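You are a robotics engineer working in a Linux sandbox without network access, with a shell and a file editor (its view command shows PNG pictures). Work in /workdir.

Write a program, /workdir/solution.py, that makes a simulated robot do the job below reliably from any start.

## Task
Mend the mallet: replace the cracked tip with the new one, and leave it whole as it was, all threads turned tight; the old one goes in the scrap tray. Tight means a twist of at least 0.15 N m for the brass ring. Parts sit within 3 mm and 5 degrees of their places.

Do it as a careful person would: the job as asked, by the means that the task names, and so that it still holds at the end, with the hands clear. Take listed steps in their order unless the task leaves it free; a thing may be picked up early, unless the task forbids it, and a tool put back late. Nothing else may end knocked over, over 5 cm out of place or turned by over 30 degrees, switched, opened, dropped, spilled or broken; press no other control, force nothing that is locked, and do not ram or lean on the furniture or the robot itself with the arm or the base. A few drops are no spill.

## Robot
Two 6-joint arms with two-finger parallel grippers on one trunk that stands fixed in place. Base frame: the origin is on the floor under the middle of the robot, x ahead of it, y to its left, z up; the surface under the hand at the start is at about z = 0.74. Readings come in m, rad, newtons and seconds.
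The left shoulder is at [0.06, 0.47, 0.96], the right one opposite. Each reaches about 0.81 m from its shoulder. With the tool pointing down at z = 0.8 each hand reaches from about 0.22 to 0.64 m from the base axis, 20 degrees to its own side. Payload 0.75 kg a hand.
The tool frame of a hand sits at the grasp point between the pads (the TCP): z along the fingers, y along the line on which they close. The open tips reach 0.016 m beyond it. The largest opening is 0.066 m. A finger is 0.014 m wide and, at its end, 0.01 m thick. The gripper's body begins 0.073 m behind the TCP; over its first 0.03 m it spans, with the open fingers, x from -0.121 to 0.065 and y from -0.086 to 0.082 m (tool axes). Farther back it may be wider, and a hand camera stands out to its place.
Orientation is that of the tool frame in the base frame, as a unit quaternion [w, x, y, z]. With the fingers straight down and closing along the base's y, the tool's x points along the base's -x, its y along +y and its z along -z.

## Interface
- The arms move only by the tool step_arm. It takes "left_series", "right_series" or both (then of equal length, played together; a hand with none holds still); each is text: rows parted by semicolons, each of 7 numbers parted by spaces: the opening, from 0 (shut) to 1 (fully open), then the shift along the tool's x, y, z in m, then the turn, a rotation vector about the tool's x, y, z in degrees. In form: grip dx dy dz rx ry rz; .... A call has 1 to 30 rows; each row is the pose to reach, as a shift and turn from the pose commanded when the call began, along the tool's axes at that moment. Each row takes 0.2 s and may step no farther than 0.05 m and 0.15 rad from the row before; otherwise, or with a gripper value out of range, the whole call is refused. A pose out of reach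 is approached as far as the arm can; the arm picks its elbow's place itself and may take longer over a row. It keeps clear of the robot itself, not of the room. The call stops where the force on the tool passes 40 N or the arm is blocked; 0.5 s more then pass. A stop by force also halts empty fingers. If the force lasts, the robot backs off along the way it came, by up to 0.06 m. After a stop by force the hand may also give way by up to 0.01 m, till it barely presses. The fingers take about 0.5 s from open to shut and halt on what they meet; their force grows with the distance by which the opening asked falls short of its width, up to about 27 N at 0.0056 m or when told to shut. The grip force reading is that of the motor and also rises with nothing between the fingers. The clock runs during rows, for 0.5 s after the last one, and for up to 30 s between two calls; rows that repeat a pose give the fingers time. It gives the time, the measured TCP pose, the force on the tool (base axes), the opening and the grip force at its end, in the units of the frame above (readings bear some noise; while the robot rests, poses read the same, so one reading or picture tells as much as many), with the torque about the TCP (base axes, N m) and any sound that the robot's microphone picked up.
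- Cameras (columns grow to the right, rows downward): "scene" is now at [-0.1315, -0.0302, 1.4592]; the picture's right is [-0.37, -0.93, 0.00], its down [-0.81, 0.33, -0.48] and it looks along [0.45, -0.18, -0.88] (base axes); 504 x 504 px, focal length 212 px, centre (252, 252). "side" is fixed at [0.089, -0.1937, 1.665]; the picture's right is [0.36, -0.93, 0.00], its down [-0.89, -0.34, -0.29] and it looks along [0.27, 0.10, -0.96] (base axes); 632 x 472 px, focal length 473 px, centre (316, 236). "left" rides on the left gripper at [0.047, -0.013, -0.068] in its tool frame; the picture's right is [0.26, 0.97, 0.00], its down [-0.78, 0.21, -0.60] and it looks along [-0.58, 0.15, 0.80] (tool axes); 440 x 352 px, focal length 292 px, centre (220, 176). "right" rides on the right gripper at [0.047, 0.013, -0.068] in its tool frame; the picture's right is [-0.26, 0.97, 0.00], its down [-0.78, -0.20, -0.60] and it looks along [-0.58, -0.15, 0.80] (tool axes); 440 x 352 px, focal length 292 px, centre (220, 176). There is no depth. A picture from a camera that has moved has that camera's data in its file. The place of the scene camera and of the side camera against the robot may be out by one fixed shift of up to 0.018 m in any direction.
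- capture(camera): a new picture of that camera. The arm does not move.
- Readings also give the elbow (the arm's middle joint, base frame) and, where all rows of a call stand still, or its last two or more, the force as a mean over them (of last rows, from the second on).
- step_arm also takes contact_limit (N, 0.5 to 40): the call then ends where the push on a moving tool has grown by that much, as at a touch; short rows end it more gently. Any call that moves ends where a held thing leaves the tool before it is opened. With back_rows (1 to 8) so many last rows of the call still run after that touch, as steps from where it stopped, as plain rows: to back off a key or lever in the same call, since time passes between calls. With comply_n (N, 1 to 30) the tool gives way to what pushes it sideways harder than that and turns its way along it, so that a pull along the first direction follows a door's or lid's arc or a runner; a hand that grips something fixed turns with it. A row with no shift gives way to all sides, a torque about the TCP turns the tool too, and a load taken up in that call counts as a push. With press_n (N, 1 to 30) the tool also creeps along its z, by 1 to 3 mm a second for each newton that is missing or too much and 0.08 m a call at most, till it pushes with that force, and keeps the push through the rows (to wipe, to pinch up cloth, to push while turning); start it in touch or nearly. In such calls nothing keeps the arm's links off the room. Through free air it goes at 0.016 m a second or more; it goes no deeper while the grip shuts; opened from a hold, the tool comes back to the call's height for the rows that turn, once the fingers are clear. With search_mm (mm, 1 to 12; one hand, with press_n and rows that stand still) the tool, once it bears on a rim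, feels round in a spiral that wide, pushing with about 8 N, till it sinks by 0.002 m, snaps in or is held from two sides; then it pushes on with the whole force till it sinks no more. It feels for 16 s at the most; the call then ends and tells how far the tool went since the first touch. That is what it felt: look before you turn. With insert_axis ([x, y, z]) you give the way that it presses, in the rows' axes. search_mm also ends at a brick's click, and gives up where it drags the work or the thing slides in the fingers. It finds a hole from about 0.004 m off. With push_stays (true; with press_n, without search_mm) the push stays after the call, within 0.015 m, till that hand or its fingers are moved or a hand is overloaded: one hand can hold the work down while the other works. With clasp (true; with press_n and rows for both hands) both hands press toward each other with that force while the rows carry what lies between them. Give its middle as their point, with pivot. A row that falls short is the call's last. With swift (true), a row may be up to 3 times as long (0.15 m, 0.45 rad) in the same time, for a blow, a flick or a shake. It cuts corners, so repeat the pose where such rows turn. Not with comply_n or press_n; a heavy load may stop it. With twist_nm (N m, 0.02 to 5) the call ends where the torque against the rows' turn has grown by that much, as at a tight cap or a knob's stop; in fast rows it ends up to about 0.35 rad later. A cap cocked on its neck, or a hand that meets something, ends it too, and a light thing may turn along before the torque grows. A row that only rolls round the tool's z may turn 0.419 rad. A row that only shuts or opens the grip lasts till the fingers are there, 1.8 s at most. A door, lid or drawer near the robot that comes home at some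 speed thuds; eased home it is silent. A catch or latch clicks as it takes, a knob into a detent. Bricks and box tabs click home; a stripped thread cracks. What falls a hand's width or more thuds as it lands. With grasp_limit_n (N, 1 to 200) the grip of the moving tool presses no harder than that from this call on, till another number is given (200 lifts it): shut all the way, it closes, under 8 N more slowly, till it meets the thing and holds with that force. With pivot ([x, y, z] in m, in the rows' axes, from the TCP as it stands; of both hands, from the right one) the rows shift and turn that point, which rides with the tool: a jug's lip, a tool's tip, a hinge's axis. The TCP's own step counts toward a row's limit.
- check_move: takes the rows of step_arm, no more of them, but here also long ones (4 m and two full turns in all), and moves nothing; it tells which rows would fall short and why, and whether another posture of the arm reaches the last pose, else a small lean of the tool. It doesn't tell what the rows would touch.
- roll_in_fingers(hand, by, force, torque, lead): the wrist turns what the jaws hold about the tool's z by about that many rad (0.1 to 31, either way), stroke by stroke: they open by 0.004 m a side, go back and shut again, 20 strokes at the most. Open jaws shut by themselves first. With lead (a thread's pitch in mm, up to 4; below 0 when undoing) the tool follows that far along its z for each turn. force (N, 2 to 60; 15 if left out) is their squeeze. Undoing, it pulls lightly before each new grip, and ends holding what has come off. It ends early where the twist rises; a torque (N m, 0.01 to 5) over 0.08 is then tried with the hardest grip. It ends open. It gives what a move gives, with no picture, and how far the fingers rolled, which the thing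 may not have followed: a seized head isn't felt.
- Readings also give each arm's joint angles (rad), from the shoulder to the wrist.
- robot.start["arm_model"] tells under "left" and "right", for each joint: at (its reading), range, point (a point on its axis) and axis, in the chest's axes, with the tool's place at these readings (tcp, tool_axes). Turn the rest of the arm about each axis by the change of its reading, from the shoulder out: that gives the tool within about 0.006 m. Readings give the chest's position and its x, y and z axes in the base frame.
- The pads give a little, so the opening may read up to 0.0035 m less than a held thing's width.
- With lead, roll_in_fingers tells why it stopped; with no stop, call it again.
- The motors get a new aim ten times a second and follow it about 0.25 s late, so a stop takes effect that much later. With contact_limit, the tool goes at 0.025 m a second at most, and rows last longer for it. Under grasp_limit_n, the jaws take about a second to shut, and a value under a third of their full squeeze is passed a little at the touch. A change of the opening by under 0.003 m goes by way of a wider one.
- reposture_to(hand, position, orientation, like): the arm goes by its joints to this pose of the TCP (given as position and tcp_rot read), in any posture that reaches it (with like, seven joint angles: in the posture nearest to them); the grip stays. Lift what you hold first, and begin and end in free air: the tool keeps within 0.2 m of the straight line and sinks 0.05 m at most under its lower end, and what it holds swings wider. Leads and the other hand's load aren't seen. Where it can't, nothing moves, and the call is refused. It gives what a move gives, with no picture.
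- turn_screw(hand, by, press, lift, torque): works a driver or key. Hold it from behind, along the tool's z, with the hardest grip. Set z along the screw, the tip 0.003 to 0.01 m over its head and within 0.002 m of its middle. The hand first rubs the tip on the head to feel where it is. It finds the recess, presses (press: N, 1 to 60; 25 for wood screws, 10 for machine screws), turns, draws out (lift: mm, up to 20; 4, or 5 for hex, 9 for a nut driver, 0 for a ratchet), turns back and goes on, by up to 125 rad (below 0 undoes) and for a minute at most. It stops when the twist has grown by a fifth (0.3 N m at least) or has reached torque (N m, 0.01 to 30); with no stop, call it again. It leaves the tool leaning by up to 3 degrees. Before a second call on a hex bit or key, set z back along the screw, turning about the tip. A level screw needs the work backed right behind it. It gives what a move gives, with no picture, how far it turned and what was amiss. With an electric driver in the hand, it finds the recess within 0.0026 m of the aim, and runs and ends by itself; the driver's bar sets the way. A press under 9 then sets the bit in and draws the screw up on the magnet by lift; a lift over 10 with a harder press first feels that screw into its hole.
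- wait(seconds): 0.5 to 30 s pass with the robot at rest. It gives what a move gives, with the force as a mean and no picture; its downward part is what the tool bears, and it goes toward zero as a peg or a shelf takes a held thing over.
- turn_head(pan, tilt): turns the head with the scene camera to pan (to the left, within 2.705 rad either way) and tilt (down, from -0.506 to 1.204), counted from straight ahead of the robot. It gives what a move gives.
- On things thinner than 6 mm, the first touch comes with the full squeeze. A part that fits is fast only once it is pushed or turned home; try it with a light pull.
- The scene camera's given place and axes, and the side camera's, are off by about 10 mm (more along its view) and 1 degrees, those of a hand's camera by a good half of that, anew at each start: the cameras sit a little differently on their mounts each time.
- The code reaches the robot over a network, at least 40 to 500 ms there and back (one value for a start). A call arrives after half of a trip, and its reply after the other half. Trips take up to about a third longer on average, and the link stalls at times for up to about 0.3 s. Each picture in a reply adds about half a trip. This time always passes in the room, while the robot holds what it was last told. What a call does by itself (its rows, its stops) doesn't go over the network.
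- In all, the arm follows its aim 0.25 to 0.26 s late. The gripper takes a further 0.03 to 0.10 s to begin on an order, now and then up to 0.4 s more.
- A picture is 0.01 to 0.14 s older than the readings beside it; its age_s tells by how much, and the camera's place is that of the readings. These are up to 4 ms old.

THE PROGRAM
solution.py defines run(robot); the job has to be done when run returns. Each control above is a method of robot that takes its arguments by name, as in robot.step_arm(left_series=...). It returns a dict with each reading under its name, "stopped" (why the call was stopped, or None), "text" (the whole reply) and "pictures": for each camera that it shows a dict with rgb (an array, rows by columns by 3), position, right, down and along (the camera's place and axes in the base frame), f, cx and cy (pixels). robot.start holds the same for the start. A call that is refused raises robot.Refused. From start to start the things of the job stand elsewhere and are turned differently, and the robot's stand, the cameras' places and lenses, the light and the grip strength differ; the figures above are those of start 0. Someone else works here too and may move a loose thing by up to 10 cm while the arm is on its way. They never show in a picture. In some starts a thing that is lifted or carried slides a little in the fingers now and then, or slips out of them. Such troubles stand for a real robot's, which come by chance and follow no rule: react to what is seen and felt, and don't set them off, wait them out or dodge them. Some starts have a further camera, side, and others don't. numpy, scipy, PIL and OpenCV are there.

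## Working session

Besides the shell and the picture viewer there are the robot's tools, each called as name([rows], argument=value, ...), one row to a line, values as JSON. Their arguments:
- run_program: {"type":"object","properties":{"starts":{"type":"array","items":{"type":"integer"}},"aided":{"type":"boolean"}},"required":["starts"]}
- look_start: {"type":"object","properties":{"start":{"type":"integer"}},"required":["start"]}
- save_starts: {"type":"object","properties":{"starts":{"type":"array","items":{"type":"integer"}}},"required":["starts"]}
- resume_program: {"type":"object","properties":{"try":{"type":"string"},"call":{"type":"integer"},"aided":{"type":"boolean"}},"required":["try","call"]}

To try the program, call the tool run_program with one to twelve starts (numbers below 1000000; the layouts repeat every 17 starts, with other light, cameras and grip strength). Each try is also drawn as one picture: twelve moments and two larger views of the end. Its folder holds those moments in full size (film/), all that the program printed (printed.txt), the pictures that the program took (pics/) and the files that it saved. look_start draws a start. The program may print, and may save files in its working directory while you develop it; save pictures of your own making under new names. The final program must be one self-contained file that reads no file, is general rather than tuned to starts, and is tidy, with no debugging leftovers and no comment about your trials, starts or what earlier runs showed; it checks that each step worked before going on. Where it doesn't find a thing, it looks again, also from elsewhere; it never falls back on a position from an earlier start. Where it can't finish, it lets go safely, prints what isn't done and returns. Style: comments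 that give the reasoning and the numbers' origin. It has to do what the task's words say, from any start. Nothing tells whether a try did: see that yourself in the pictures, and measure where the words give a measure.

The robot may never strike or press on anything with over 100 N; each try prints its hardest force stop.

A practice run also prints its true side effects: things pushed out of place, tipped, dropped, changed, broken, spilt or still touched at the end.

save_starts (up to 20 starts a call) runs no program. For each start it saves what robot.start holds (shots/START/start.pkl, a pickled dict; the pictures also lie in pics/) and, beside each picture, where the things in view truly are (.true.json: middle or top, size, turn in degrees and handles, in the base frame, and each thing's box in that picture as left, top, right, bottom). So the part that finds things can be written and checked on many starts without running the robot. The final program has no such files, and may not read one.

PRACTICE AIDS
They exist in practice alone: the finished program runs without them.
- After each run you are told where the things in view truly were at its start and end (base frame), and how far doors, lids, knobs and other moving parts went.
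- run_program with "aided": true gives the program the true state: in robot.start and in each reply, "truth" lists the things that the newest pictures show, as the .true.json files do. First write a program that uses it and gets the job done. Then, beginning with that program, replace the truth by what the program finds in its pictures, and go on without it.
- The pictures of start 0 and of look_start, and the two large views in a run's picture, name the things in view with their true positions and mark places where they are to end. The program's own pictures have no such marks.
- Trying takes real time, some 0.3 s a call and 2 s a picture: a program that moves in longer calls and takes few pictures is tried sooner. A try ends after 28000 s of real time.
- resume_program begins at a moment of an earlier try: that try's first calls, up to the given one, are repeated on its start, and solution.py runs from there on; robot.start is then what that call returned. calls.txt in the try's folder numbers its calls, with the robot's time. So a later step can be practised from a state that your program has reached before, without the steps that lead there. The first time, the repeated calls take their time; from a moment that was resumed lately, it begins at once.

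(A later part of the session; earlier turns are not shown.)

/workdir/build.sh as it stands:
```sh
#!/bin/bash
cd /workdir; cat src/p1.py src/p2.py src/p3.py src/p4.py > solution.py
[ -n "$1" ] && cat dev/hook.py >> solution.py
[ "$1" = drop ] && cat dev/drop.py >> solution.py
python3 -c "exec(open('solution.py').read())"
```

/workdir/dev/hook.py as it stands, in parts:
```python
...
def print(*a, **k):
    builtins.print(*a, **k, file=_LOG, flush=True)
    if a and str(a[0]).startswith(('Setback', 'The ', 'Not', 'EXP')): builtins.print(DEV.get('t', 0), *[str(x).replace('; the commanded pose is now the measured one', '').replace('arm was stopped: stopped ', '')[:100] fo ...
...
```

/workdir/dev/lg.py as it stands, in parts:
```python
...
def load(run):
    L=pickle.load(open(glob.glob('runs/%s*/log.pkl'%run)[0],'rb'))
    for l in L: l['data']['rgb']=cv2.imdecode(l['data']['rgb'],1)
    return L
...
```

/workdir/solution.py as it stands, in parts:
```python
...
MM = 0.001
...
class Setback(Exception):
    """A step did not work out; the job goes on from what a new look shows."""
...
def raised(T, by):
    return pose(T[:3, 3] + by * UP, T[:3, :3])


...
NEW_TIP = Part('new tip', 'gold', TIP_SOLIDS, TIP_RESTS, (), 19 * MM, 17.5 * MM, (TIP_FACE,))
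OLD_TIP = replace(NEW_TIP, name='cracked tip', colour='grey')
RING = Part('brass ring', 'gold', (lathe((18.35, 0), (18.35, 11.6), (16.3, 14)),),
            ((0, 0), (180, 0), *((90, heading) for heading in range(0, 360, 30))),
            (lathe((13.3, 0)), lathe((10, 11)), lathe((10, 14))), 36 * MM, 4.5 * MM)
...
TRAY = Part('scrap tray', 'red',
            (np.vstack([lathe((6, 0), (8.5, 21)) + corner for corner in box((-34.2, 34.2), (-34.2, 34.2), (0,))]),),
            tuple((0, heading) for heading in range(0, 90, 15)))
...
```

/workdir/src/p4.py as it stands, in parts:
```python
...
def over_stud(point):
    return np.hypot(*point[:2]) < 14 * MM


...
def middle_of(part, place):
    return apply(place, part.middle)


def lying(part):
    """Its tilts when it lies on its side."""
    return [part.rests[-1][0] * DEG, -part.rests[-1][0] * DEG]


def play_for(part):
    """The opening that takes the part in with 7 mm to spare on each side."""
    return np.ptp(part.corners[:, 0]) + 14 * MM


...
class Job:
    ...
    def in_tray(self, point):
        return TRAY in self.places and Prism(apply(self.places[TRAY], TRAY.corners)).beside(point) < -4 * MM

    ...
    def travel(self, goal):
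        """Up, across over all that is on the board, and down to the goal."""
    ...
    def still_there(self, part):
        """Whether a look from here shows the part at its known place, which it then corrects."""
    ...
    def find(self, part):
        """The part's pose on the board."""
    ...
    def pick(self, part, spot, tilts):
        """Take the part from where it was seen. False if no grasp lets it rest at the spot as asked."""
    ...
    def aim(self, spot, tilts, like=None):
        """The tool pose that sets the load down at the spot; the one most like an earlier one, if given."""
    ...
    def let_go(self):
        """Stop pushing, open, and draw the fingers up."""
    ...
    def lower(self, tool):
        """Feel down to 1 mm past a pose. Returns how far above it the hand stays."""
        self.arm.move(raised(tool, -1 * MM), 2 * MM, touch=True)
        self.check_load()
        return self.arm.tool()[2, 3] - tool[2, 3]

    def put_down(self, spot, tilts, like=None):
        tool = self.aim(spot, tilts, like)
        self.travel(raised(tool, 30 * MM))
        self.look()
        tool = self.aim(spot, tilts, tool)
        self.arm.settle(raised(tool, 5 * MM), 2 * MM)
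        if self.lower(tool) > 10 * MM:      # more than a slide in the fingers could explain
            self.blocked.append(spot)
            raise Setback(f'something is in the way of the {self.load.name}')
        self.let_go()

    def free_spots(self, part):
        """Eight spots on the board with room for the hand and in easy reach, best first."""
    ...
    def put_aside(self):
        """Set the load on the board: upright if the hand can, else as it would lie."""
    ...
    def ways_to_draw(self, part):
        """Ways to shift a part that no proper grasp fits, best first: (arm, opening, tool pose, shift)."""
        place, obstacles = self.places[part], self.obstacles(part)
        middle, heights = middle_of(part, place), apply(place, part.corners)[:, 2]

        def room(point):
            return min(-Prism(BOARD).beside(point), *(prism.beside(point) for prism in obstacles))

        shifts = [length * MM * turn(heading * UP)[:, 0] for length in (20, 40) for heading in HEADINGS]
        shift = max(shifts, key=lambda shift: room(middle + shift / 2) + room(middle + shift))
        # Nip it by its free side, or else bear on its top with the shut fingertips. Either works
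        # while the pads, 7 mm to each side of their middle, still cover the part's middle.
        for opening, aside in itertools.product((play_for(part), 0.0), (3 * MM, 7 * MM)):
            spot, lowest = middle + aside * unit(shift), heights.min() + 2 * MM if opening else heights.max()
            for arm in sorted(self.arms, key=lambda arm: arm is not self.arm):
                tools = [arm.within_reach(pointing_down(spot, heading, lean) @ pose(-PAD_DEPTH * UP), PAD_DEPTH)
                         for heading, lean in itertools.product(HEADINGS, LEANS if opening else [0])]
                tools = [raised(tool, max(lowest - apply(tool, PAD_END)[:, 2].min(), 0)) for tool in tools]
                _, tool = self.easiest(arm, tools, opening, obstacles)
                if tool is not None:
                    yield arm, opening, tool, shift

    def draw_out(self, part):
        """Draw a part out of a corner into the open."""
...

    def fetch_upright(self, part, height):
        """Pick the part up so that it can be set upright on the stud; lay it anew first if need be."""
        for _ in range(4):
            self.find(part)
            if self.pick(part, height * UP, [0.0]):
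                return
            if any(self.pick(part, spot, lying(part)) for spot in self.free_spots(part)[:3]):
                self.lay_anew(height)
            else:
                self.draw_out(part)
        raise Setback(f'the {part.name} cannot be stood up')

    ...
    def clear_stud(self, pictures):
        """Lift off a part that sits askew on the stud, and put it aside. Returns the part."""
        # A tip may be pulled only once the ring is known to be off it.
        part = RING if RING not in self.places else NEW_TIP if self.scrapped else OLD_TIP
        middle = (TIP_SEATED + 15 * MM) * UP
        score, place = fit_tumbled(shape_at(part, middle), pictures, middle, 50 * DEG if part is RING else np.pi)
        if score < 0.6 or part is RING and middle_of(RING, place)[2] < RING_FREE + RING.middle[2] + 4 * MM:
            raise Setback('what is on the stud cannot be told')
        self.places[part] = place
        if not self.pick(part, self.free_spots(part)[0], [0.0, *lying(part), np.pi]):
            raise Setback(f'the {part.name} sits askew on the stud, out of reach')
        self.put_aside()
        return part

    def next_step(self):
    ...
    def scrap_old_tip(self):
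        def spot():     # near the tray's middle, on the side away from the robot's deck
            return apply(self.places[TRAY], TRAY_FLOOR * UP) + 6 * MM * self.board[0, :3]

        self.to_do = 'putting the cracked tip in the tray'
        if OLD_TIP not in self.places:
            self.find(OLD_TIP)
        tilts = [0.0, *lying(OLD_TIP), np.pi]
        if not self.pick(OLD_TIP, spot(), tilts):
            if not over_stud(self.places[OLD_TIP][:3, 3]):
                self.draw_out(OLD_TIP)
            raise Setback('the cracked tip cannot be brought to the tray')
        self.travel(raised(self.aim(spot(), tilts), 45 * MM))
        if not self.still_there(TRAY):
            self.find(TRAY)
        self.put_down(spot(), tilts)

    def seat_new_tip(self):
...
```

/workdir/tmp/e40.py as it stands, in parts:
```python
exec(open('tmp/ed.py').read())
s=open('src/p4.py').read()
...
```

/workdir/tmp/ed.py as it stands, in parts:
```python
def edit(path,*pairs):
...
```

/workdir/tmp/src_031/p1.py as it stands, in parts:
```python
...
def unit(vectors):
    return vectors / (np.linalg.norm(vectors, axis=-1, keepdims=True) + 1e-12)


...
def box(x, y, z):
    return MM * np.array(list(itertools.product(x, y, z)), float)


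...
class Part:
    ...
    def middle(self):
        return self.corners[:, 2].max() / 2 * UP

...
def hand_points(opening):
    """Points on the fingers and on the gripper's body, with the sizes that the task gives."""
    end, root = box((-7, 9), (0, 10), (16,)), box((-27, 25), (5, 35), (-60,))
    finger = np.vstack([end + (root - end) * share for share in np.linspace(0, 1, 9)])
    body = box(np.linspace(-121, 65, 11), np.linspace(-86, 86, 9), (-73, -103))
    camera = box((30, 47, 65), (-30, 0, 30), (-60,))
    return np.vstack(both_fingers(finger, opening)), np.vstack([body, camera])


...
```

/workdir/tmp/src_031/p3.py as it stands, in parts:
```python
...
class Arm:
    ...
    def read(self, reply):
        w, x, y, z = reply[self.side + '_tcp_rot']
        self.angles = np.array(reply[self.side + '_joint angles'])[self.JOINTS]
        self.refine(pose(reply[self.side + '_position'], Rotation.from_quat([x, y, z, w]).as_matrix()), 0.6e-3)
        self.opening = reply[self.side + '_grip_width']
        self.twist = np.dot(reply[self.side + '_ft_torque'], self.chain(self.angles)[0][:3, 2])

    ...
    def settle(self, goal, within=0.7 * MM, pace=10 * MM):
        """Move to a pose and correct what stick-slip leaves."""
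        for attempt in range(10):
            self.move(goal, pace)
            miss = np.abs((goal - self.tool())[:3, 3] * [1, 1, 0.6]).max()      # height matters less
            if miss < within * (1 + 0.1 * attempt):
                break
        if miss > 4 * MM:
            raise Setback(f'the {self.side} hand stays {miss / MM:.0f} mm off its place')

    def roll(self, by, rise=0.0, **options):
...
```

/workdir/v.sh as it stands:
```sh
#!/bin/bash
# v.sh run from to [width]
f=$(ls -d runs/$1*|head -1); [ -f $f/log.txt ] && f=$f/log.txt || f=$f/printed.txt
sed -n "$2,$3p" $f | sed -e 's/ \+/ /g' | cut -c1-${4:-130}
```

```bash
cd /workdir; cat > tmp/e41.py <<'EOF'
exec(open('tmp/ed.py').read())
edit('src/p3.py',
("""            if miss < within * (1 + 0.1 * attempt):
                break
        if miss > 4 * MM:
            raise Setback(f'the {self.side} hand stays {miss / MM:.0f} mm off its place')
""","""            # In free air the bias stays under 1 cm; more would only push on what is in the way.
            held_up = np.linalg.norm(self.bias[:3]) > 15 * MM
            if held_up or miss < within * (1 + 0.1 * attempt):
                break
        if held_up or miss > 4 * MM:
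            self.bias = np.zeros(6)
            raise Setback(f'the {self.side} hand stays {miss / MM:.0f} mm off its place')
"""))
edit('src/p4.py',
("""def play_for(part):""","""def any_way(part):
    return [0.0, *lying(part), np.pi]


def play_for(part):"""),
("""        self.arm.settle(raised(tool, 5 * MM), 2 * MM)
        if self.lower(tool) > 10 * MM:      # more than a slide in the fingers could explain
            self.blocked.append(spot)
            raise Setback(f'something is in the way of the {self.load.name}')
        self.let_go()
""","""        self.blocked.append(spot)       # until the part is down
        self.arm.settle(raised(tool, 5 * MM), 2 * MM)
        if self.lower(tool) > 10 * MM:      # more than a slide in the fingers could explain
            raise Setback(f'something is in the way of the {self.load.name}')
        self.blocked.pop()
        self.let_go()
"""),
("""    def fetch_upright(self, part, height):""","""    def fetch(self, part, spot):
        \"\"\"Pick the part up so that it can be set down at the spot, any way up.\"\"\"
        if not self.pick(part, spot, any_way(part)):
            if not over_stud(self.places[part][:3, 3]):
                self.draw_out(part)
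            raise Setback(f'no grasp fitted the {part.name} where it lay')

    def move_aside(self, part):
        self.fetch(part, self.free_spots(part)[0])
        self.put_aside()

    def fetch_upright(self, part, height):"""),
("""        if not self.pick(part, self.free_spots(part)[0], [0.0, *lying(part), np.pi]):
            raise Setback(f'the {part.name} sits askew on the stud, out of reach')
        self.put_aside()
        return part
""","""        self.move_aside(part)
        return part
"""),
("""        if OLD_TIP not in self.places:
            self.find(OLD_TIP)
        tilts = [0.0, *lying(OLD_TIP), np.pi]
        if not self.pick(OLD_TIP, spot(), tilts):
            if not over_stud(self.places[OLD_TIP][:3, 3]):
                self.draw_out(OLD_TIP)
            raise Setback('the cracked tip cannot be brought to the tray')
        self.travel(raised(self.aim(spot(), tilts), 45 * MM))
        if not self.still_there(TRAY):
            self.find(TRAY)
        self.put_down(spot(), tilts)
""","""        for part in (RING, NEW_TIP):
            if self.in_tray(middle_of(part, self.places[part])):        # it has fallen in
                self.move_aside(part)
        if OLD_TIP not in self.places:
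            self.find(OLD_TIP)
        self.fetch(OLD_TIP, spot())
        self.travel(raised(self.aim(spot(), any_way(OLD_TIP)), 45 * MM))
        if not self.still_there(TRAY):
            self.find(TRAY)
        self.put_down(spot(), any_way(OLD_TIP))
"""))
EOF
python3 tmp/e41.py; ./build.sh dev; cat dev/awkward.py >> solution.py; python3 -c "exec(open('solution.py').read())"
```

```text
(no output)
```

run_program(starts=[314,318,320,321,316,319], aided=true)

```text
start 314: the program ran to its end; ended at 740 s after 342 calls; force stops 0; side effects: none; picture: runs/032_start314/film.png
truly, at the start (base frame, m): tip middle [0.526, -0.034, 0.76], turned 137.0 degrees; brass ring middle [0.46, -0.03, 0.805], turned -90.0 degrees; cracked tip middle [0.46, -0.03, 0.813], turned -90.0 degrees; scrap tray top [0.386, 0.012, 0.752], turned -88.0 degrees; scrap tray middle [0.386, 0.012, 0.759], turned -88.0 degrees; mallet middle [0.46, -0.117, 0.777], turned -90.0 degrees; mallet work board middle [0.48, -0.07, 0.765], turned -90.0 degrees
truly, at the end (base frame, m): tip middle [0.461, -0.033, 0.813], turned 82.0 degrees; brass ring middle [0.461, -0.033, 0.805], turned 57.0 degrees; cracked tip middle [0.392, 0.008, 0.764], turned -45.0 degrees; scrap tray top [0.386, 0.009, 0.752], turned -88.0 degrees; black two-by-four brick middle [0.374, 0.562, 0.746], turned -90.0 degrees; folded yellow t-shirt middle [0.47, -0.555, 0.771], turned -89.0 degrees; black two-by-four brick middle [0.424, 0.564, 0.746], turned 88.0 degrees; black two-by-four brick middle [0.47, 0.529, 0.746], turned -88.0 degrees; folded yellow t-shirt middle [0.48, -0.551, 0.75], turned -91.0 degrees; black two-by-six brick middle [0.374, 0.638, 0.746], turned 92.0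 degrees; black two-by-four brick middle [0.476, 0.595, 0.746], turned 86.0 degrees; black two-by-six brick middle [0.424, 0.641, 0.746], turned -91.0 degrees; mallet middle [0.461, -0.119, 0.777], turned -90.0 degrees
217.9 Setback: the brass ring slipped out of the fingers.
364.1 Setback: the new tip slipped out of the fingers.
739.4 The mallet is mended; the ring bore a twist of 0.54 N m by the reading.

start 318: the program ran to its end; ended at 1673 s after 818 calls; force stops 0; side effects: none; picture: runs/032_start318/film.png
truly, at the start (base frame, m): tip middle [0.277, -0.103, 0.76], turned 81.0 degrees; brass ring middle [0.36, -0.13, 0.805], turned -90.0 degrees; cracked tip middle [0.36, -0.13, 0.813], turned -90.0 degrees; scrap tray top [0.34, -0.02, 0.752], turned -90.0 degrees; scrap tray middle [0.34, -0.02, 0.759], turned -90.0 degrees; mallet middle [0.36, -0.217, 0.777], turned -90.0 degrees; mallet work board middle [0.38, -0.17, 0.765], turned -90.0 degrees; mallet leaflet middle [0.699, -0.266, 0.873], turned -103.0 degrees; folded yellow t-shirt middle [0.37, -0.655, 0.771], turned -89.0 degrees; folded yellow t-shirt middle [0.38, -0.651, 0.75], turned -91.0 degrees
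truly, at the end (base frame, m): tip middle [0.364, -0.125, 0.813], turned 22.0 degrees; brass ring middle [0.351, -0.022, 0.759], turned -15.0 degrees; cracked tip middle [0.31, -0.005, 0.763], turned 94.0 degrees; scrap tray top [0.33, 0.0, 0.752], turned 0.0 degrees; black two-by-four brick middle [0.37, 0.429, 0.746], turned -88.0 degrees; black two-by-four brick middle [0.324, 0.464, 0.746], turned 88.0 degrees; black two-by-four brick middle [0.274, 0.462, 0.746], turned -90.0 degrees; black two-by-four brick middle [0.376, 0.495, 0.746], turned 86.0 degrees; black two-by-six brick middle [0.324, 0.541, 0.746], turned -91.0 degrees; black two-by-six brick middle [0.274, 0.538, 0.746], turned 92.0 degrees; mallet middle [0.363, -0.212, 0.777], turned -90.0 degrees; folded yellow t-shirt middle [0.37, -0.655, 0.771], turned -89.0 degrees; mallet work board middle [0.383, -0.166, 0.765], turned -90.0 degrees; folded yellow t-shirt middle [0.38, -0.651, 0.75], turned -91.0 degrees; white base plate middle [0.33, 0.679, 0.742], turned -88.0 degrees
185.7 Setback: the brass ring slipped out of the fingers.
374.6 Setback: the new tip slipped out of the fingers.
626.7 Setback: the right hand stays 10 mm off its place.
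742.5 Setback: the ring does not go over the tip.
801.4 Setback: the right hand stays 10 mm off its place.
843.8 Setback: the right hand stays 11 mm off its place.
884.4 Setback: the right hand stays 11 mm off its place.
1019.6 Setback: the ring does not go over the tip.
1155.6 Setback: the ring does not go over the tip.
1300.5 Setback: the ring does not go over the tip.
1463.4 Setback: the ring does not go over the tip.
1602.1 Setback: the ring does not go over the tip.
1664.7 Setback: the right hand stays 6 mm off its place.
1672.9 Not done: setting the ring on, and what comes after it.

start 320: the program ran to its end; ended at 699 s after 331 calls; force stops 0; side effects: none; picture: runs/032_start320/film.png
truly, at the start (base frame, m): tip middle [0.332, -0.045, 0.76], turned -112.0 degrees; brass ring middle [0.41, -0.03, 0.805], turned -90.0 degrees; cracked tip middle [0.41, -0.03, 0.813], turned -90.0 degrees; scrap tray top [0.416, 0.057, 0.752], turned 76.0 degrees; scrap tray middle [0.416, 0.057, 0.759], turned 76.0 degrees; mallet middle [0.41, -0.117, 0.777], turned -90.0 degrees; mallet work board middle [0.43, -0.07, 0.765], turned -90.0 degrees
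truly, at the end (base frame, m): tip middle [0.411, -0.031, 0.813], turned -59.0 degrees; brass ring middle [0.411, -0.031, 0.805], turned -42.0 degrees; cracked tip middle [0.421, 0.057, 0.764], turned -49.0 degrees; scrap tray top [0.416, 0.056, 0.752], turned 76.0 degrees; folded yellow t-shirt middle [0.42, -0.555, 0.771], turned -89.0 degrees; black two-by-four brick middle [0.323, 0.562, 0.746], turned -90.0 degrees; folded yellow t-shirt middle [0.43, -0.55, 0.75], turned -91.0 degrees; black two-by-four brick middle [0.42, 0.529, 0.746], turned -88.0 degrees; black two-by-four brick middle [0.374, 0.564, 0.746], turned 88.0 degrees; black two-by-four brick middle [0.425, 0.595, 0.746], turned 86.0 degrees; black two-by-six brick middle [0.324, 0.638, 0.746], turned 92.0 degrees; black two-by-six brick middle [0.374, 0.641, 0.746], turned -91.0 degrees; mallet middle [0.411, -0.117, 0.777], turned -90.0 degrees
193.3 Setback: the brass ring slipped out of the fingers.
297.9 Setback: the new tip is not where it was.
354.3 Setback: the new tip slipped out of the fingers.
698.6 The mallet is mended; the ring bore a twist of 0.50 N m by the reading.

start 321: the program ran to its end; ended at 803 s after 428 calls; force stops 0; side effects: none; picture: runs/032_start321/film.png
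truly, at the start (base frame, m): tip middle [0.272, -0.032, 0.751], turned -97.0 degrees; brass ring middle [0.41, 0.02, 0.805], turned -90.0 degrees; cracked tip middle [0.41, 0.02, 0.813], turned -90.0 degrees; scrap tray top [0.453, 0.104, 0.752], turned -19.0 degrees; scrap tray middle [0.453, 0.104, 0.759], turned -19.0 degrees; mallet middle [0.41, -0.067, 0.777], turned -90.0 degrees; mallet work board middle [0.43, -0.02, 0.765], turned -90.0 degrees; mallet leaflet middle [0.735, -0.029, 0.873], turned -93.0 degrees
truly, at the end (base frame, m): tip middle [0.272, -0.032, 0.751], turned -97.0 degrees; brass ring middle [0.334, -0.043, 0.759], turned 104.0 degrees; cracked tip middle [0.417, 0.12, 0.76], turned -115.0 degrees; scrap tray top [0.355, -0.064, 0.752], turned 89.0 degrees; folded yellow t-shirt middle [0.42, -0.505, 0.771], turned -89.0 degrees; folded yellow t-shirt middle [0.43, -0.501, 0.75], turned -91.0 degrees; black two-by-four brick middle [0.42, 0.579, 0.746], turned -88.0 degrees; black two-by-four brick middle [0.324, 0.612, 0.746], turned -90.0 degrees; black two-by-four brick middle [0.374, 0.614, 0.746], turned 88.0 degrees; black two-by-four brick middle [0.426, 0.645, 0.746], turned 86.0 degrees; black two-by-six brick middle [0.324, 0.688, 0.746], turned 92.0 degrees; black two-by-six brick middle [0.374, 0.691, 0.746], turned -91.0 degrees
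169.4 Setback: the brass ring slipped out of the fingers.
229.6 Setback: the left hand stays 3 mm off its place.
302.4 Setback: there is no room to set the cracked tip down.
363.8 Setback: the brass ring is not where it was.
410.8 Setback: the brass ring is not where it was.
452.9 Setback: the brass ring is not where it was.
495.4 Setback: the brass ring is not where it was.
548.5 Setback: the brass ring is not where it was.
598.8 Setback: the brass ring is not where it was.
645.8 Setback: the brass ring is not where it was.
695.1 Setback: the brass ring is not where it was.
745.4 Setback: the brass ring is not where it was.
796.2 Setback: the brass ring is not where it was.
803.2 Not done: putting the cracked tip in the tray, and what comes after it.

start 316: the program ran to its end; ended at 843 s after 367 calls; force stops 0; side effects: none; picture: runs/032_start316/film.png
truly, at the start (base frame, m): tip middle [0.471, -0.06, 0.76], turned -59.0 degrees; brass ring middle [0.41, 0.02, 0.805], turned -90.0 degrees; cracked tip middle [0.41, 0.02, 0.813], turned -90.0 degrees; scrap tray top [0.494, 0.069, 0.752], turned -7.0 degrees; mallet middle [0.41, -0.067, 0.777], turned -90.0 degrees; mallet work board middle [0.43, -0.02, 0.765], turned -90.0 degrees; scrap tray middle [0.494, 0.069, 0.759], turned -7.0 degrees
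truly, at the end (base frame, m): tip middle [0.41, 0.019, 0.813], turned 76.0 degrees; brass ring middle [0.41, 0.019, 0.805], turned -152.0 degrees; cracked tip middle [0.505, 0.068, 0.764], turned 137.0 degrees; scrap tray top [0.494, 0.068, 0.752], turned -7.0 degrees; folded yellow t-shirt middle [0.42, -0.505, 0.771], turned -89.0 degrees; folded yellow t-shirt middle [0.43, -0.501, 0.75], turned -91.0 degrees; black two-by-four brick middle [0.42, 0.579, 0.746], turned -88.0 degrees; black two-by-four brick middle [0.324, 0.612, 0.746], turned -90.0 degrees; black two-by-four brick middle [0.374, 0.614, 0.746], turned 88.0 degrees; black two-by-four brick middle [0.426, 0.645, 0.746], turned 86.0 degrees; black two-by-six brick middle [0.324, 0.688, 0.746], turned 92.0 degrees; black two-by-six brick middle [0.374, 0.691, 0.746], turned -91.0 degrees
386.7 Setback: the new tip slipped out of the fingers.
547.7 Setback: the brass ring is not where it was.
565.9 Setback: the board is not where it was.
842.4 The mallet is mended; the ring bore a twist of 0.43 N m by the reading.

start 319: the program ran to its end; ended at 576 s after 301 calls; force stops 0; side effects: none; picture: runs/032_start319/film.png
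truly, at the start (base frame, m): tip middle [0.313, -0.058, 0.76], turned -85.0 degrees; brass ring middle [0.41, 0.02, 0.805], turned -90.0 degrees; cracked tip middle [0.41, 0.02, 0.813], turned -90.0 degrees; scrap tray top [0.431, 0.104, 0.752], turned -22.0 degrees; mallet middle [0.41, -0.067, 0.777], turned -90.0 degrees; mallet work board middle [0.43, -0.02, 0.765], turned -90.0 degrees; scrap tray middle [0.431, 0.104, 0.759], turned -22.0 degrees
truly, at the end (base frame, m): tip middle [0.411, 0.02, 0.813], turned -128.0 degrees; brass ring middle [0.412, 0.02, 0.805], turned 19.0 degrees; cracked tip middle [0.438, 0.104, 0.764], turned -1.0 degrees; scrap tray top [0.433, 0.104, 0.752], turned -22.0 degrees; folded yellow t-shirt middle [0.42, -0.505, 0.771], turned -89.0 degrees; folded yellow t-shirt middle [0.43, -0.5, 0.75], turned -91.0 degrees; black two-by-four brick middle [0.42, 0.579, 0.746], turned -88.0 degrees; black two-by-four brick middle [0.323, 0.612, 0.746], turned -90.0 degrees; black two-by-four brick middle [0.374, 0.614, 0.746], turned 88.0 degrees; black two-by-four brick middle [0.425, 0.645, 0.746], turned 86.0 degrees; black two-by-six brick middle [0.324, 0.688, 0.746], turned 92.0 degrees; black two-by-six brick middle [0.374, 0.691, 0.746], turned -91.0 degrees; scrap tray middle [0.433, 0.104, 0.759], turned -22.0 degrees; yellow two-by-two brick middle [0.423, 0.703, 0.746], turned 95.0 degrees
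575.6 The mallet is mended; the ring bore a twist of 0.46 N m by the reading.
```

```bash
cd /workdir; grep -n "Setback\|DROP\| pick \|draw_out\|let_go" runs/032_start318/log.txt | sed -e 's/ \+/ /g' | cut -c1-215 | head -24
```

```text
47:DROP brass ring 3 <-87.9 -28.4 28.0 t0>
48: 185 take_ring_off -> EXC Setback('the brass ring slipped out of the fingers') ## brass [-89 -27 11] t0 | crack [-1 1 65] t0 | tip [-27 -83 12] t0 | scrap [-110 -20 11] t0 | malle [86 0 29] t0 | board [0.38, -0.1
49:Setback: the brass ring slipped out of the fingers.
69: 234 pick brass ring (0 90 0) [0.0000,1.5708,-1.5708,3.1416] -> True ## brass [-90 -28 25] t0 | crack [-1 1 65] t0 | tip [-27 -83 12] t0 | scrap [-112 -21 24] t0 | malle [86 0 29] t0 | board [0.38, -0.17] -90.0
74: 255 let_go -> None ## brass [ -2 101 11] t0 | crack [-1 1 65] t0 | tip [-27 -83 12] t0 | scrap [19 92 11] t0 | malle [86 0 29] t0 | board [0.38, -0.17] -90.0
82: 275 pick cracked tip (-110 -14 4) [0.0000,1.7453,-1.7453,3.1416] -> True ## brass [ -2 101 11] t0 | crack [-1 4 82] t1 | tip [-27 -83 12] t0 | scrap [19 92 11] t0 | malle [87 0 29] t0 | board [0.38, -0.17] -90.0
107: 315 let_go -> None ## brass [ -4 101 11] t0 | crack [ 43 101 15] t100 | tip [-27 -83 12] t0 | scrap [17 92 11] t0 | malle [87 0 29] t0 | board [0.38, -0.17] -90.0
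135: 363 pick new tip (0 0 53) [0.0000] -> True ## brass [ -4 101 11] t0 | crack [ 43 101 15] t100 | tip [-28 -81 29] t0 | scrap [17 92 11] t0 | malle [87 0 29] t0 | board [0.38, -0.17] -90.0
136:DROP new tip 2 <105.8 21.7 22.2 t0>
137: 374 seat_new_tip -> EXC Setback('the new tip slipped out of the fingers') ## brass [ -4 101 11] t0 | crack [ 43 101 15] t100 | tip [105 22 12] t0 | scrap [17 92 11] t0 | malle [87 0 29] t0 | board [0.38, -0.17]
138:Setback: the new tip slipped out of the fingers.
159: 409 pick new tip (0 0 53) [0.0000] -> False ## brass [ -4 101 11] t0 | crack [ 43 101 15] t100 | tip [105 22 12] t0 | scrap [17 92 11] t0 | malle [87 0 29] t0 | board [0.38, -0.17] -90.0
161: 409 pick new tip (-100 -10 0) [1.7453,-1.7453] -> False ## brass [ -4 101 11] t0 | crack [ 43 101 15] t100 | tip [105 22 12] t0 | scrap [17 92 11] t0 | malle [87 0 29] t0 | board [0.38, -0.17] -90.0
163: 409 pick new tip (-100 -30 0) [1.7453,-1.7453] -> False ## brass [ -4 101 11] t0 | crack [ 43 101 15] t100 | tip [105 22 12] t0 | scrap [17 92 11] t0 | malle [87 0 29] t0 | board [0.38, -0.17] -90.0
165: 409 pick new tip (-80 -70 0) [1.7453,-1.7453] -> False ## brass [ -4 101 11] t0 | crack [ 43 101 15] t100 | tip [105 22 12] t0 | scrap [17 92 11] t0 | malle [87 0 29] t0 | board [0.38, -0.17] -90.0
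168: 436 draw_out new tip -> None ## brass [ -4 101 11] t0 | crack [ 43 101 15] t100 | tip [107 14 14] t19 | scrap [17 92 11] t0 | malle [87 0 29] t0 | board [0.38, -0.17] -90.0
178: 448 pick new tip (0 0 53) [0.0000] -> False ## brass [ -4 101 11] t0 | crack [ 43 101 15] t100 | tip [107 14 14] t19 | scrap [17 92 11] t0 | malle [87 0 29] t0 | board [0.38, -0.17] -90.0
180: 448 pick new tip (-100 -10 0) [1.7453,-1.7453] -> False ## brass [ -4 101 11] t0 | crack [ 43 101 15] t100 | tip [107 14 14] t19 | scrap [17 92 11] t0 | malle [87 0 29] t0 | board [0.38, -0.17] -90.0
182: 448 pick new tip (-100 -30 0) [1.7453,-1.7453] -> False ## brass [ -4 101 11] t0 | crack [ 43 101 15] t100 | tip [107 14 14] t19 | scrap [17 92 11] t0 | malle [87 0 29] t0 | board [0.38, -0.17] -90.0
184: 448 pick new tip (-80 -70 0) [1.7453,-1.7453] -> False ## brass [ -4 101 11] t0 | crack [ 43 101 15] t100 | tip [107 14 14] t19 | scrap [17 92 11] t0 | malle [87 0 29] t0 | board [0.38, -0.17] -90.0
187: 479 draw_out new tip -> None ## brass [ -5 101 11] t0 | crack [ 43 101 15] t100 | tip [106 20 13] t46 | scrap [17 92 11] t0 | malle [87 0 29] t0 | board [0.38, -0.17] -90.0
197: 490 pick new tip (0 0 53) [0.0000] -> False ## brass [ -5 101 11] t0 | crack [ 43 101 15] t100 | tip [106 20 13] t46 | scrap [17 92 11] t0 | malle [87 0 29] t0 | board [0.38, -0.17] -90.0
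199: 490 pick new tip (-100 -10 0) [1.7453,-1.7453] -> False ## brass [ -5 101 11] t0 | crack [ 43 101 15] t100 | tip [106 20 13] t46 | scrap [17 92 11] t0 | malle [87 0 29] t0 | board [0.38, -0.17] -90.0
201: 490 pick new tip (-100 -30 0) [1.7453,-1.7453] -> False ## brass [ -5 101 11] t0 | crack [ 43 101 15] t100 | tip [106 20 13] t46 | scrap [17 92 11] t0 | malle [87 0 29] t0 | board [0.38, -0.17] -90.0
```

```bash
cd /workdir; grep -n "Setback\|DROP\| pick \|draw_out\|let_go\|FORCE" runs/032_start321/log.txt | sed -e 's/ \+/ /g' | cut -c1-215 | head -24
```

```text
47:DROP brass ring 3 <-94.1 66.7 28.8 t0>
48: 169 take_ring_off -> EXC Setback('the brass ring slipped out of the fingers') ## brass [-94 66 11] t0 | crack [ 1 0 65] t0 | tip [ 53 -136 3] t100 | scrap [-84 43 11] t0 | malle [88 1 29] t0 | board [0.428, -0.0
49:Setback: the brass ring slipped out of the fingers.
69: 214 pick brass ring (-80 -70 0) [0.0000,1.5708,-1.5708,3.1416] -> True ## brass [-93 65 24] t0 | crack [ 1 0 65] t0 | tip [ 53 -136 3] t100 | scrap [-80 40 23] t1 | malle [88 1 29] t0 | board [0.428, -0.019] -90
73: 229 put_down (-80 -70 0) [0.0000] -> EXC Setback('the left hand stays 3 mm off its place') 
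74: 229 scrap_old_tip -> EXC Setback('the left hand stays 3 mm off its place') ## brass [-75 -69 17] t14 | crack [ 2 3 65] t2 | tip [ 53 -136 3] t100 | scrap [-53 -52 21] t15 | malle [88 1 29] t2 | board [0.428, -0.
75:Setback: the left hand stays 3 mm off its place.
82: 255 let_go -> None ## brass [ 64 -71 11] t0 | crack [ 1 1 65] t0 | tip [ 53 -136 3] t100 | scrap [ 86 -49 11] t0 | malle [88 1 29] t0 | board [0.428, -0.019] -90.0
94: 278 pick cracked tip (-84 49 3) [0.0000,1.7453,-1.7453,3.1416] -> True ## brass [ 64 -71 11] t0 | crack [ 0 -1 74] t1 | tip [ 53 -136 3] t100 | scrap [ 86 -49 11] t0 | malle [87 1 29] t0 | board [0.428, -0.019] 
115: 302 put_down (85 -44 2) [0.0000,1.7453,-1.7453,3.1416] -> EXC Setback('there is no room to set the cracked tip down') 
116: 302 scrap_old_tip -> EXC Setback('there is no room to set the cracked tip down') ## brass [ 64 -71 11] t0 | crack [ 77 -73 154] t3 | tip [ 53 -136 3] t100 | scrap [ 86 -49 11] t0 | malle [87 1 29] t0 | board [0
117:Setback: there is no room to set the cracked tip down.
124: 324 let_go -> None ## brass [ 64 -71 11] t0 | crack [-99 9 12] t0 | tip [ 53 -136 3] t100 | scrap [ 86 -49 11] t0 | malle [87 1 29] t0 | board [0.428, -0.019] -90.0
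149: 363 pick brass ring (-80 90 0) [0.0000,1.5708,-1.5708,3.1416] -> EXC Setback('the brass ring is not where it was') ## brass [ 64 -71 11] t0 | crack [-99 9 12] t0 | tip [ 53 -136 3] t100 | scrap [ 86 -49 11] t0 
150: 363 scrap_old_tip -> EXC Setback('the brass ring is not where it was') ## brass [ 64 -71 11] t0 | crack [-99 9 12] t0 | tip [ 53 -136 3] t100 | scrap [ 86 -49 11] t0 | malle [87 1 29] t0 | board [0.428, -0.019]
151:Setback: the brass ring is not where it was.
179: 410 pick brass ring (-80 90 0) [0.0000,1.5708,-1.5708,3.1416] -> EXC Setback('the brass ring is not where it was') ## brass [ 64 -71 11] t0 | crack [-99 9 12] t0 | tip [ 53 -136 3] t100 | scrap [ 86 -50 11] t0 
180: 410 scrap_old_tip -> EXC Setback('the brass ring is not where it was') ## brass [ 64 -71 11] t0 | crack [-99 9 12] t0 | tip [ 53 -136 3] t100 | scrap [ 86 -50 11] t0 | malle [87 1 29] t0 | board [0.428, -0.019]
181:Setback: the brass ring is not where it was.
206: 452 pick brass ring (-80 90 0) [0.0000,1.5708,-1.5708,3.1416] -> EXC Setback('the brass ring is not where it was') ## brass [ 64 -71 11] t0 | crack [-99 9 12] t0 | tip [ 53 -136 3] t100 | scrap [ 86 -50 11] t0 
207: 452 scrap_old_tip -> EXC Setback('the brass ring is not where it was') ## brass [ 64 -71 11] t0 | crack [-99 9 12] t0 | tip [ 53 -136 3] t100 | scrap [ 86 -50 11] t0 | malle [87 1 29] t0 | board [0.428, -0.019]
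208:Setback: the brass ring is not where it was.
233: 495 pick brass ring (-80 90 0) [0.0000,1.5708,-1.5708,3.1416] -> EXC Setback('the brass ring is not where it was') ## brass [ 64 -71 11] t0 | crack [-99 9 12] t0 | tip [ 53 -136 3] t100 | scrap [ 86 -50 11] t0 
234: 495 scrap_old_tip -> EXC Setback('the brass ring is not where it was') ## brass [ 64 -71 11] t0 | crack [-99 9 12] t0 | tip [ 53 -136 3] t100 | scrap [ 86 -50 11] t0 | malle [87 1 29] t0 | board [0.428, -0.019]
```

```bash
cd /workdir; ./v.sh 032_start318 155 168 150 | grep -v "plan\|pick"; ./v.sh 032_start318 185 187 190;  grep -n "draw_out" runs/032_start3*/log.txt | sed -e 's/ \+/ /g' | cut -c1-190; grep -n -B9 "Setback: the b" runs/032_start316/log.txt | sed -e 's/ \+/ /g' | cut -c1-190
```

```text
 409 confirm new tip <105.3 22.4 -1.3 t1> -> <105.0 22.8 -1.2 t3> 
 fits new t 0.59/0.99/0.96 new t 0.70/0.99/0.96 new t 0.67/0.99/0.96
 409 find new tip -> <105.0 22.8 -1.2 t3> 
 421 look#45 <104.3 35.7 48.7 t156> 0.85 [ 0.2 1.1 -0.1] [ 0.0 -0.1 -0.1] 
 425 settle <104.4 33.0 39.5 t156> [-0.6 0.5 -0.1] 4s bias [-2.6 1.0 -0.9]
 436 draw_out new tip -> None ## brass [ -4 101 11] t0 | crack [ 43 101 15] t100 | tip [107 14 14] t19 | scrap [17 92 11] t0 | malle [87 0 29] t0 | bo
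 463 look#48 <107.1 21.1 73.0 t180> 0.49 [-0.7 1.8 -0.1] [ 0.1 0.0 -0.1] UNTIED
 467 settle <107.8 20.3 62.6 t180> [ 0.8 -0.1 0.1] 4s bias [-1.6 1.1 -2.5]
 479 draw_out new tip -> None ## brass [ -5 101 11] t0 | crack [ 43 101 15] t100 | tip [106 20 13] t46 | scrap [17 92 11] t0 | malle [87 0 29] t0 | board [0.38, -0.17] -90.0
runs/032_start314/log.txt:166: 500 draw_out brass ring -> None ## brass [67 58 7] t0 | crack [-41 -68 16] t0 | tip [ 1 0 65] t0 | scrap [-42 -74 11] t0 | malle [88 0 29] t0 | board [0.48, -0
runs/032_start318/log.txt:168: 436 draw_out new tip -> None ## brass [ -4 101 11] t0 | crack [ 43 101 15] t100 | tip [107 14 14] t19 | scrap [17 92 11] t0 | malle [87 0 29] t0 | board [0.38,
runs/032_start318/log.txt:187: 479 draw_out new tip -> None ## brass [ -5 101 11] t0 | crack [ 43 101 15] t100 | tip [106 20 13] t46 | scrap [17 92 11] t0 | malle [87 0 29] t0 | board [0.38,
runs/032_start318/log.txt:206: 516 draw_out new tip -> None ## brass [ -5 101 11] t0 | crack [ 43 101 15] t100 | tip [109 63 13] t45 | scrap [17 92 11] t0 | malle [87 0 29] t0 | board [0.38,
runs/032_start320/log.txt:157: 414 draw_out new tip -> None ## brass [128 44 7] t0 | crack [-87 10 16] t0 | tip [ 97 -61 12] t0 | scrap [-87 6 11] t0 | malle [87 0 29] t0 | board [0.43, -0.0
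157- sight brass ring 0.85<-101.1 -11.1 -0.4 t0>
158- 538 confirm brass ring <-98.0 -8.9 4.1 t1> -> <-100.8 -11.1 0.0 t0> 
159- fits brass 0.91/0.89/0.89 brass 0.92/0.90/0.90 brass 0.91/0.91/0.90
160- 538 find brass ring -> <-100.8 -11.1 0.0 t0> 
161- 538 plan brass ring <-100.8 -11.1 0.0 t0> (0 0 55) [0.0000] -> [0.1624,left,<-100.8 -11.1 17.4 t180>] 
162- 547 look#51 <-103.1 -11.5 60.6 t180> 0.59 [-0.3 0.5 -0.1] [-0.0 0.1 -0.0] UNTIED
163- fits brass 0.00/0.00 <-100.8 -11.1 0.0 t0>
164- 547 pick brass ring (0 0 55) [0.0000] -> EXC Setback('the brass ring is not where it was') ## brass [-50 -52 7] t0 | crack [-49 94 16] t0 | tip [ 0 1 65] t0 | scrap [-49 84 11] t0 | mal
165- 547 set_ring_on -> EXC Setback('the brass ring is not where it was') ## brass [-50 -52 7] t0 | crack [-49 94 16] t0 | tip [ 0 1 65] t0 | scrap [-49 84 11] t0 | malle [87 0 29] t0 | boar
166:Setback: the brass ring is not where it was.
167- 555 look#52 <-18.6 -6.0 144.6 t180> 0.97 [1.1 1.4 1.1] [ 0.1 -0.1 -0.0] 
168- 555 recover -> None 
169- 560 look#53 <2.8 2.0 103.9 t180> 0.90 [-0.2 0.4 0.1] [0.0 0.1 0.0] 
170- 565 look#54 <-0.0 -0.6 100.5 t180> 0.57 [ 0.4 -0.5 0.0] [-0.0 -0.1 -0.1] UNTIED
171:Setback: the board is not where it was.
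```

```bash
cd /workdir; cat > tmp/e42.py <<'EOF'
exec(open('tmp/ed.py').read())
edit('src/p1.py',
('''    """Points on the fingers and on the gripper's body, with the sizes that the task gives."""
    end, root = box((-7, 9), (0, 10), (16,)), box((-27, 25), (5, 35), (-60,))
''','''    """Points on the fingers, over the 7 mm by which they close, and on the gripper's body.

    The sizes are those that the task gives. The points lie too close for a tray's wall to pass.
    """
    end, root = box((-7, 9), np.linspace(-7, 10, 6), (16,)), box((-27, 25), np.linspace(-2, 35, 6), (-60,))
'''))
edit('src/p4.py',
('''        # Nip it by its free side, or else bear on its top with the shut fingertips. Either works
        # while the pads, 7 mm to each side of their middle, still cover the part's middle.
        for opening, aside in itertools.product((play_for(part), 0.0), (3 * MM, 7 * MM)):
            spot, lowest = middle + aside * unit(shift), heights.min() + 2 * MM if opening else heights.max()
''','''        # Nip it, or else bear on its top with the shut fingertips; if need be, toward its free side.
        # Nipped more than 3 mm off its middle, a round part would squirt out.
        for opening, aside in ((play_for(part), 0), (play_for(part), 3), (0.0, 3), (0.0, 7)):
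            spot, lowest = middle + aside * MM * unit(shift), heights.min() + 2 * MM if opening else heights.max()
'''))
EOF
python3 tmp/e42.py; ./build.sh dev; python3 tmp/t5.py; for s in 314 316 318 319 320 321; do echo $s $(grep -o "look#.*" runs/032_start$s/log.txt | awk '{print $6}' | python3 -c "
import sys,numpy as np
v=np.array(sys.stdin.read().split(),float);print(np.percentile(v,[0,5,25,50,75]).round(2),(v<=.6).sum(),len(v))"); done; python3 tmp/v2.py 032_start316:51,53,54
```

```text
right open 51 at [44.00 38.00 25.00] lean 8 shift [28.00 28.00  0.00] 1.4s
right open 0 at [104.00  19.00  40.00] lean 0 shift [-10.00  39.00   0.00] 1.5s
0 right open 0 at [114.00 -19.00  44.00] lean 0 shift [-10.00 -39.00   0.00] 1.4s
60 right open 0 at [114.00 -19.00  44.00] lean 0 shift [-10.00 -39.00   0.00] 1.5s
120 right open 0 at [114.00 -19.00  44.00] lean 0 shift [-10.00 -39.00   0.00] 1.7s
180 right open 0 at [114.00 -19.00  44.00] lean 0 shift [-10.00 -39.00   0.00] 1.8s
240 right open 0 at [114.00 -19.00  44.00] lean 0 shift [-10.00 -39.00   0.00] 1.7s
300 right open 0 at [114.00 -19.00  44.00] lean 0 shift [-10.00 -39.00   0.00] 1.8s
314 [0.59 0.77 0.86 0.95 1. ] 1 60
316 [0.27 0.52 0.84 0.91 0.96] 7 71
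318 [0.27 0.74 0.94 0.99 1. ] 5 169
319 [0.73 0.89 0.95 0.97 0.99] 0 49
320 [0.58 0.78 0.89 0.97 0.99] 1 65
321 [0.03 0.44 0.84 0.91 0.98] 8 129
```

View /workdir/tmp/m.png

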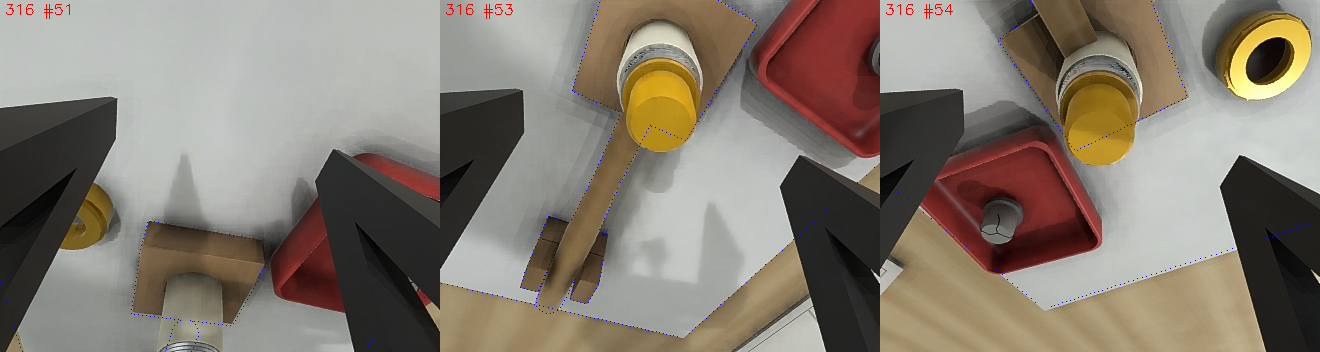

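```bash
cd /workdir; ./build.sh dev; cat dev/awkward.py >> solution.py; python3 -c "exec(open('solution.py').read())"
```

```text
(no output)
```

run_program(starts=[318,321], aided=true)

```text
start 318: the program ran to its end; ended at 580 s after 280 calls; force stops 0; side effects: none; picture: runs/033_start318/film.png
truly, at the start (base frame, m): tip middle [0.277, -0.103, 0.76], turned 81.0 degrees; brass ring middle [0.36, -0.13, 0.805], turned -90.0 degrees; cracked tip middle [0.36, -0.13, 0.813], turned -90.0 degrees; scrap tray top [0.34, -0.02, 0.752], turned -90.0 degrees; scrap tray middle [0.34, -0.02, 0.759], turned -90.0 degrees; mallet middle [0.36, -0.217, 0.777], turned -90.0 degrees; mallet work board middle [0.38, -0.17, 0.765], turned -90.0 degrees; mallet leaflet middle [0.699, -0.266, 0.873], turned -103.0 degrees; folded yellow t-shirt middle [0.37, -0.655, 0.771], turned -89.0 degrees; folded yellow t-shirt middle [0.38, -0.651, 0.75], turned -91.0 degrees
truly, at the end (base frame, m): tip middle [0.278, -0.102, 0.76], turned 81.0 degrees; brass ring middle [0.353, -0.016, 0.759], turned 79.0 degrees; cracked tip middle [0.362, -0.128, 0.813], turned 50.0 degrees; scrap tray top [0.331, -0.008, 0.752], turned -89.0 degrees; black two-by-four brick middle [0.37, 0.429, 0.746], turned -88.0 degrees; black two-by-four brick middle [0.324, 0.464, 0.746], turned 88.0 degrees; black two-by-four brick middle [0.274, 0.462, 0.746], turned -90.0 degrees; black two-by-four brick middle [0.376, 0.495, 0.746], turned 86.0 degrees; black two-by-six brick middle [0.324, 0.541, 0.746], turned -91.0 degrees; black two-by-six brick middle [0.274, 0.538, 0.746], turned 92.0 degrees; mallet middle [0.361, -0.215, 0.777], turned -90.0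 degrees; mallet work board middle [0.381, -0.169, 0.765], turned -90.0 degrees; folded yellow t-shirt middle [0.37, -0.655, 0.771], turned -89.0 degrees; folded yellow t-shirt middle [0.38, -0.651, 0.75], turned -91.0 degrees; white base plate middle [0.33, 0.679, 0.742], turned -88.0 degrees
177.0 Setback: the brass ring slipped out of the fingers.
225.3 Setback: no grasp fitted the brass ring where it lay.
274.3 Setback: no grasp fitted the brass ring where it lay.
320.5 Setback: no grasp fitted the brass ring where it lay.
369.0 Setback: the right hand stays 10 mm off its place.
394.4 Setback: the brass ring is not where it was.
419.6 Setback: the brass ring is not where it was.
443.5 Setback: the brass ring is not where it was.
471.3 Setback: the brass ring is not where it was.
495.7 Setback: the brass ring is not where it was.
520.9 Setback: the brass ring is not where it was.
546.2 Setback: the brass ring is not where it was.
570.4 Setback: the brass ring is not where it was.
580.3 Not done: putting the cracked tip in the tray, and what comes after it.

start 321: the program ran to its end; ended at 587 s after 298 calls; force stops 0; side effects: none; picture: runs/033_start321/film.png
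truly, at the start (base frame, m): tip middle [0.272, -0.032, 0.751], turned -97.0 degrees; brass ring middle [0.41, 0.02, 0.805], turned -90.0 degrees; cracked tip middle [0.41, 0.02, 0.813], turned -90.0 degrees; scrap tray top [0.453, 0.104, 0.752], turned -19.0 degrees; scrap tray middle [0.453, 0.104, 0.759], turned -19.0 degrees; mallet middle [0.41, -0.067, 0.777], turned -90.0 degrees; mallet work board middle [0.43, -0.02, 0.765], turned -90.0 degrees; mallet leaflet middle [0.735, -0.029, 0.873], turned -93.0 degrees
truly, at the end (base frame, m): tip middle [0.272, -0.032, 0.751], turned -97.0 degrees; brass ring middle [0.467, 0.1, 0.759], turned -15.0 degrees; cracked tip middle [0.409, 0.019, 0.813], turned -21.0 degrees; scrap tray top [0.458, 0.09, 0.752], turned -22.0 degrees; folded yellow t-shirt middle [0.42, -0.505, 0.771], turned -89.0 degrees; folded yellow t-shirt middle [0.43, -0.501, 0.75], turned -91.0 degrees; black two-by-four brick middle [0.42, 0.579, 0.746], turned -88.0 degrees; black two-by-four brick middle [0.324, 0.612, 0.746], turned -90.0 degrees; black two-by-four brick middle [0.374, 0.614, 0.746], turned 88.0 degrees; black two-by-four brick middle [0.426, 0.645, 0.746], turned 86.0 degrees; black two-by-six brick middle [0.324, 0.688, 0.746], turned 92.0 degrees; black two-by-six brick middle [0.374, 0.691, 0.746], turned -91.0 degrees
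170.4 Setback: the brass ring slipped out of the fingers.
217.7 Setback: no grasp fitted the brass ring where it lay.
261.6 Setback: no grasp fitted the brass ring where it lay.
298.9 Setback: the left hand stays 10 mm off its place.
329.2 Setback: the left hand stays 10 mm off its place.
369.2 Setback: no grasp fitted the brass ring where it lay.
420.9 Setback: no grasp fitted the brass ring where it lay.
456.3 Setback: the left hand stays 10 mm off its place.
481.0 Setback: the brass ring is not where it was.
507.9 Setback: the brass ring is not where it was.
532.4 Setback: the brass ring is not where it was.
556.1 Setback: the brass ring is not where it was.
580.4 Setback: the brass ring is not where it was.
586.6 Not done: putting the cracked tip in the tray, and what comes after it.
```

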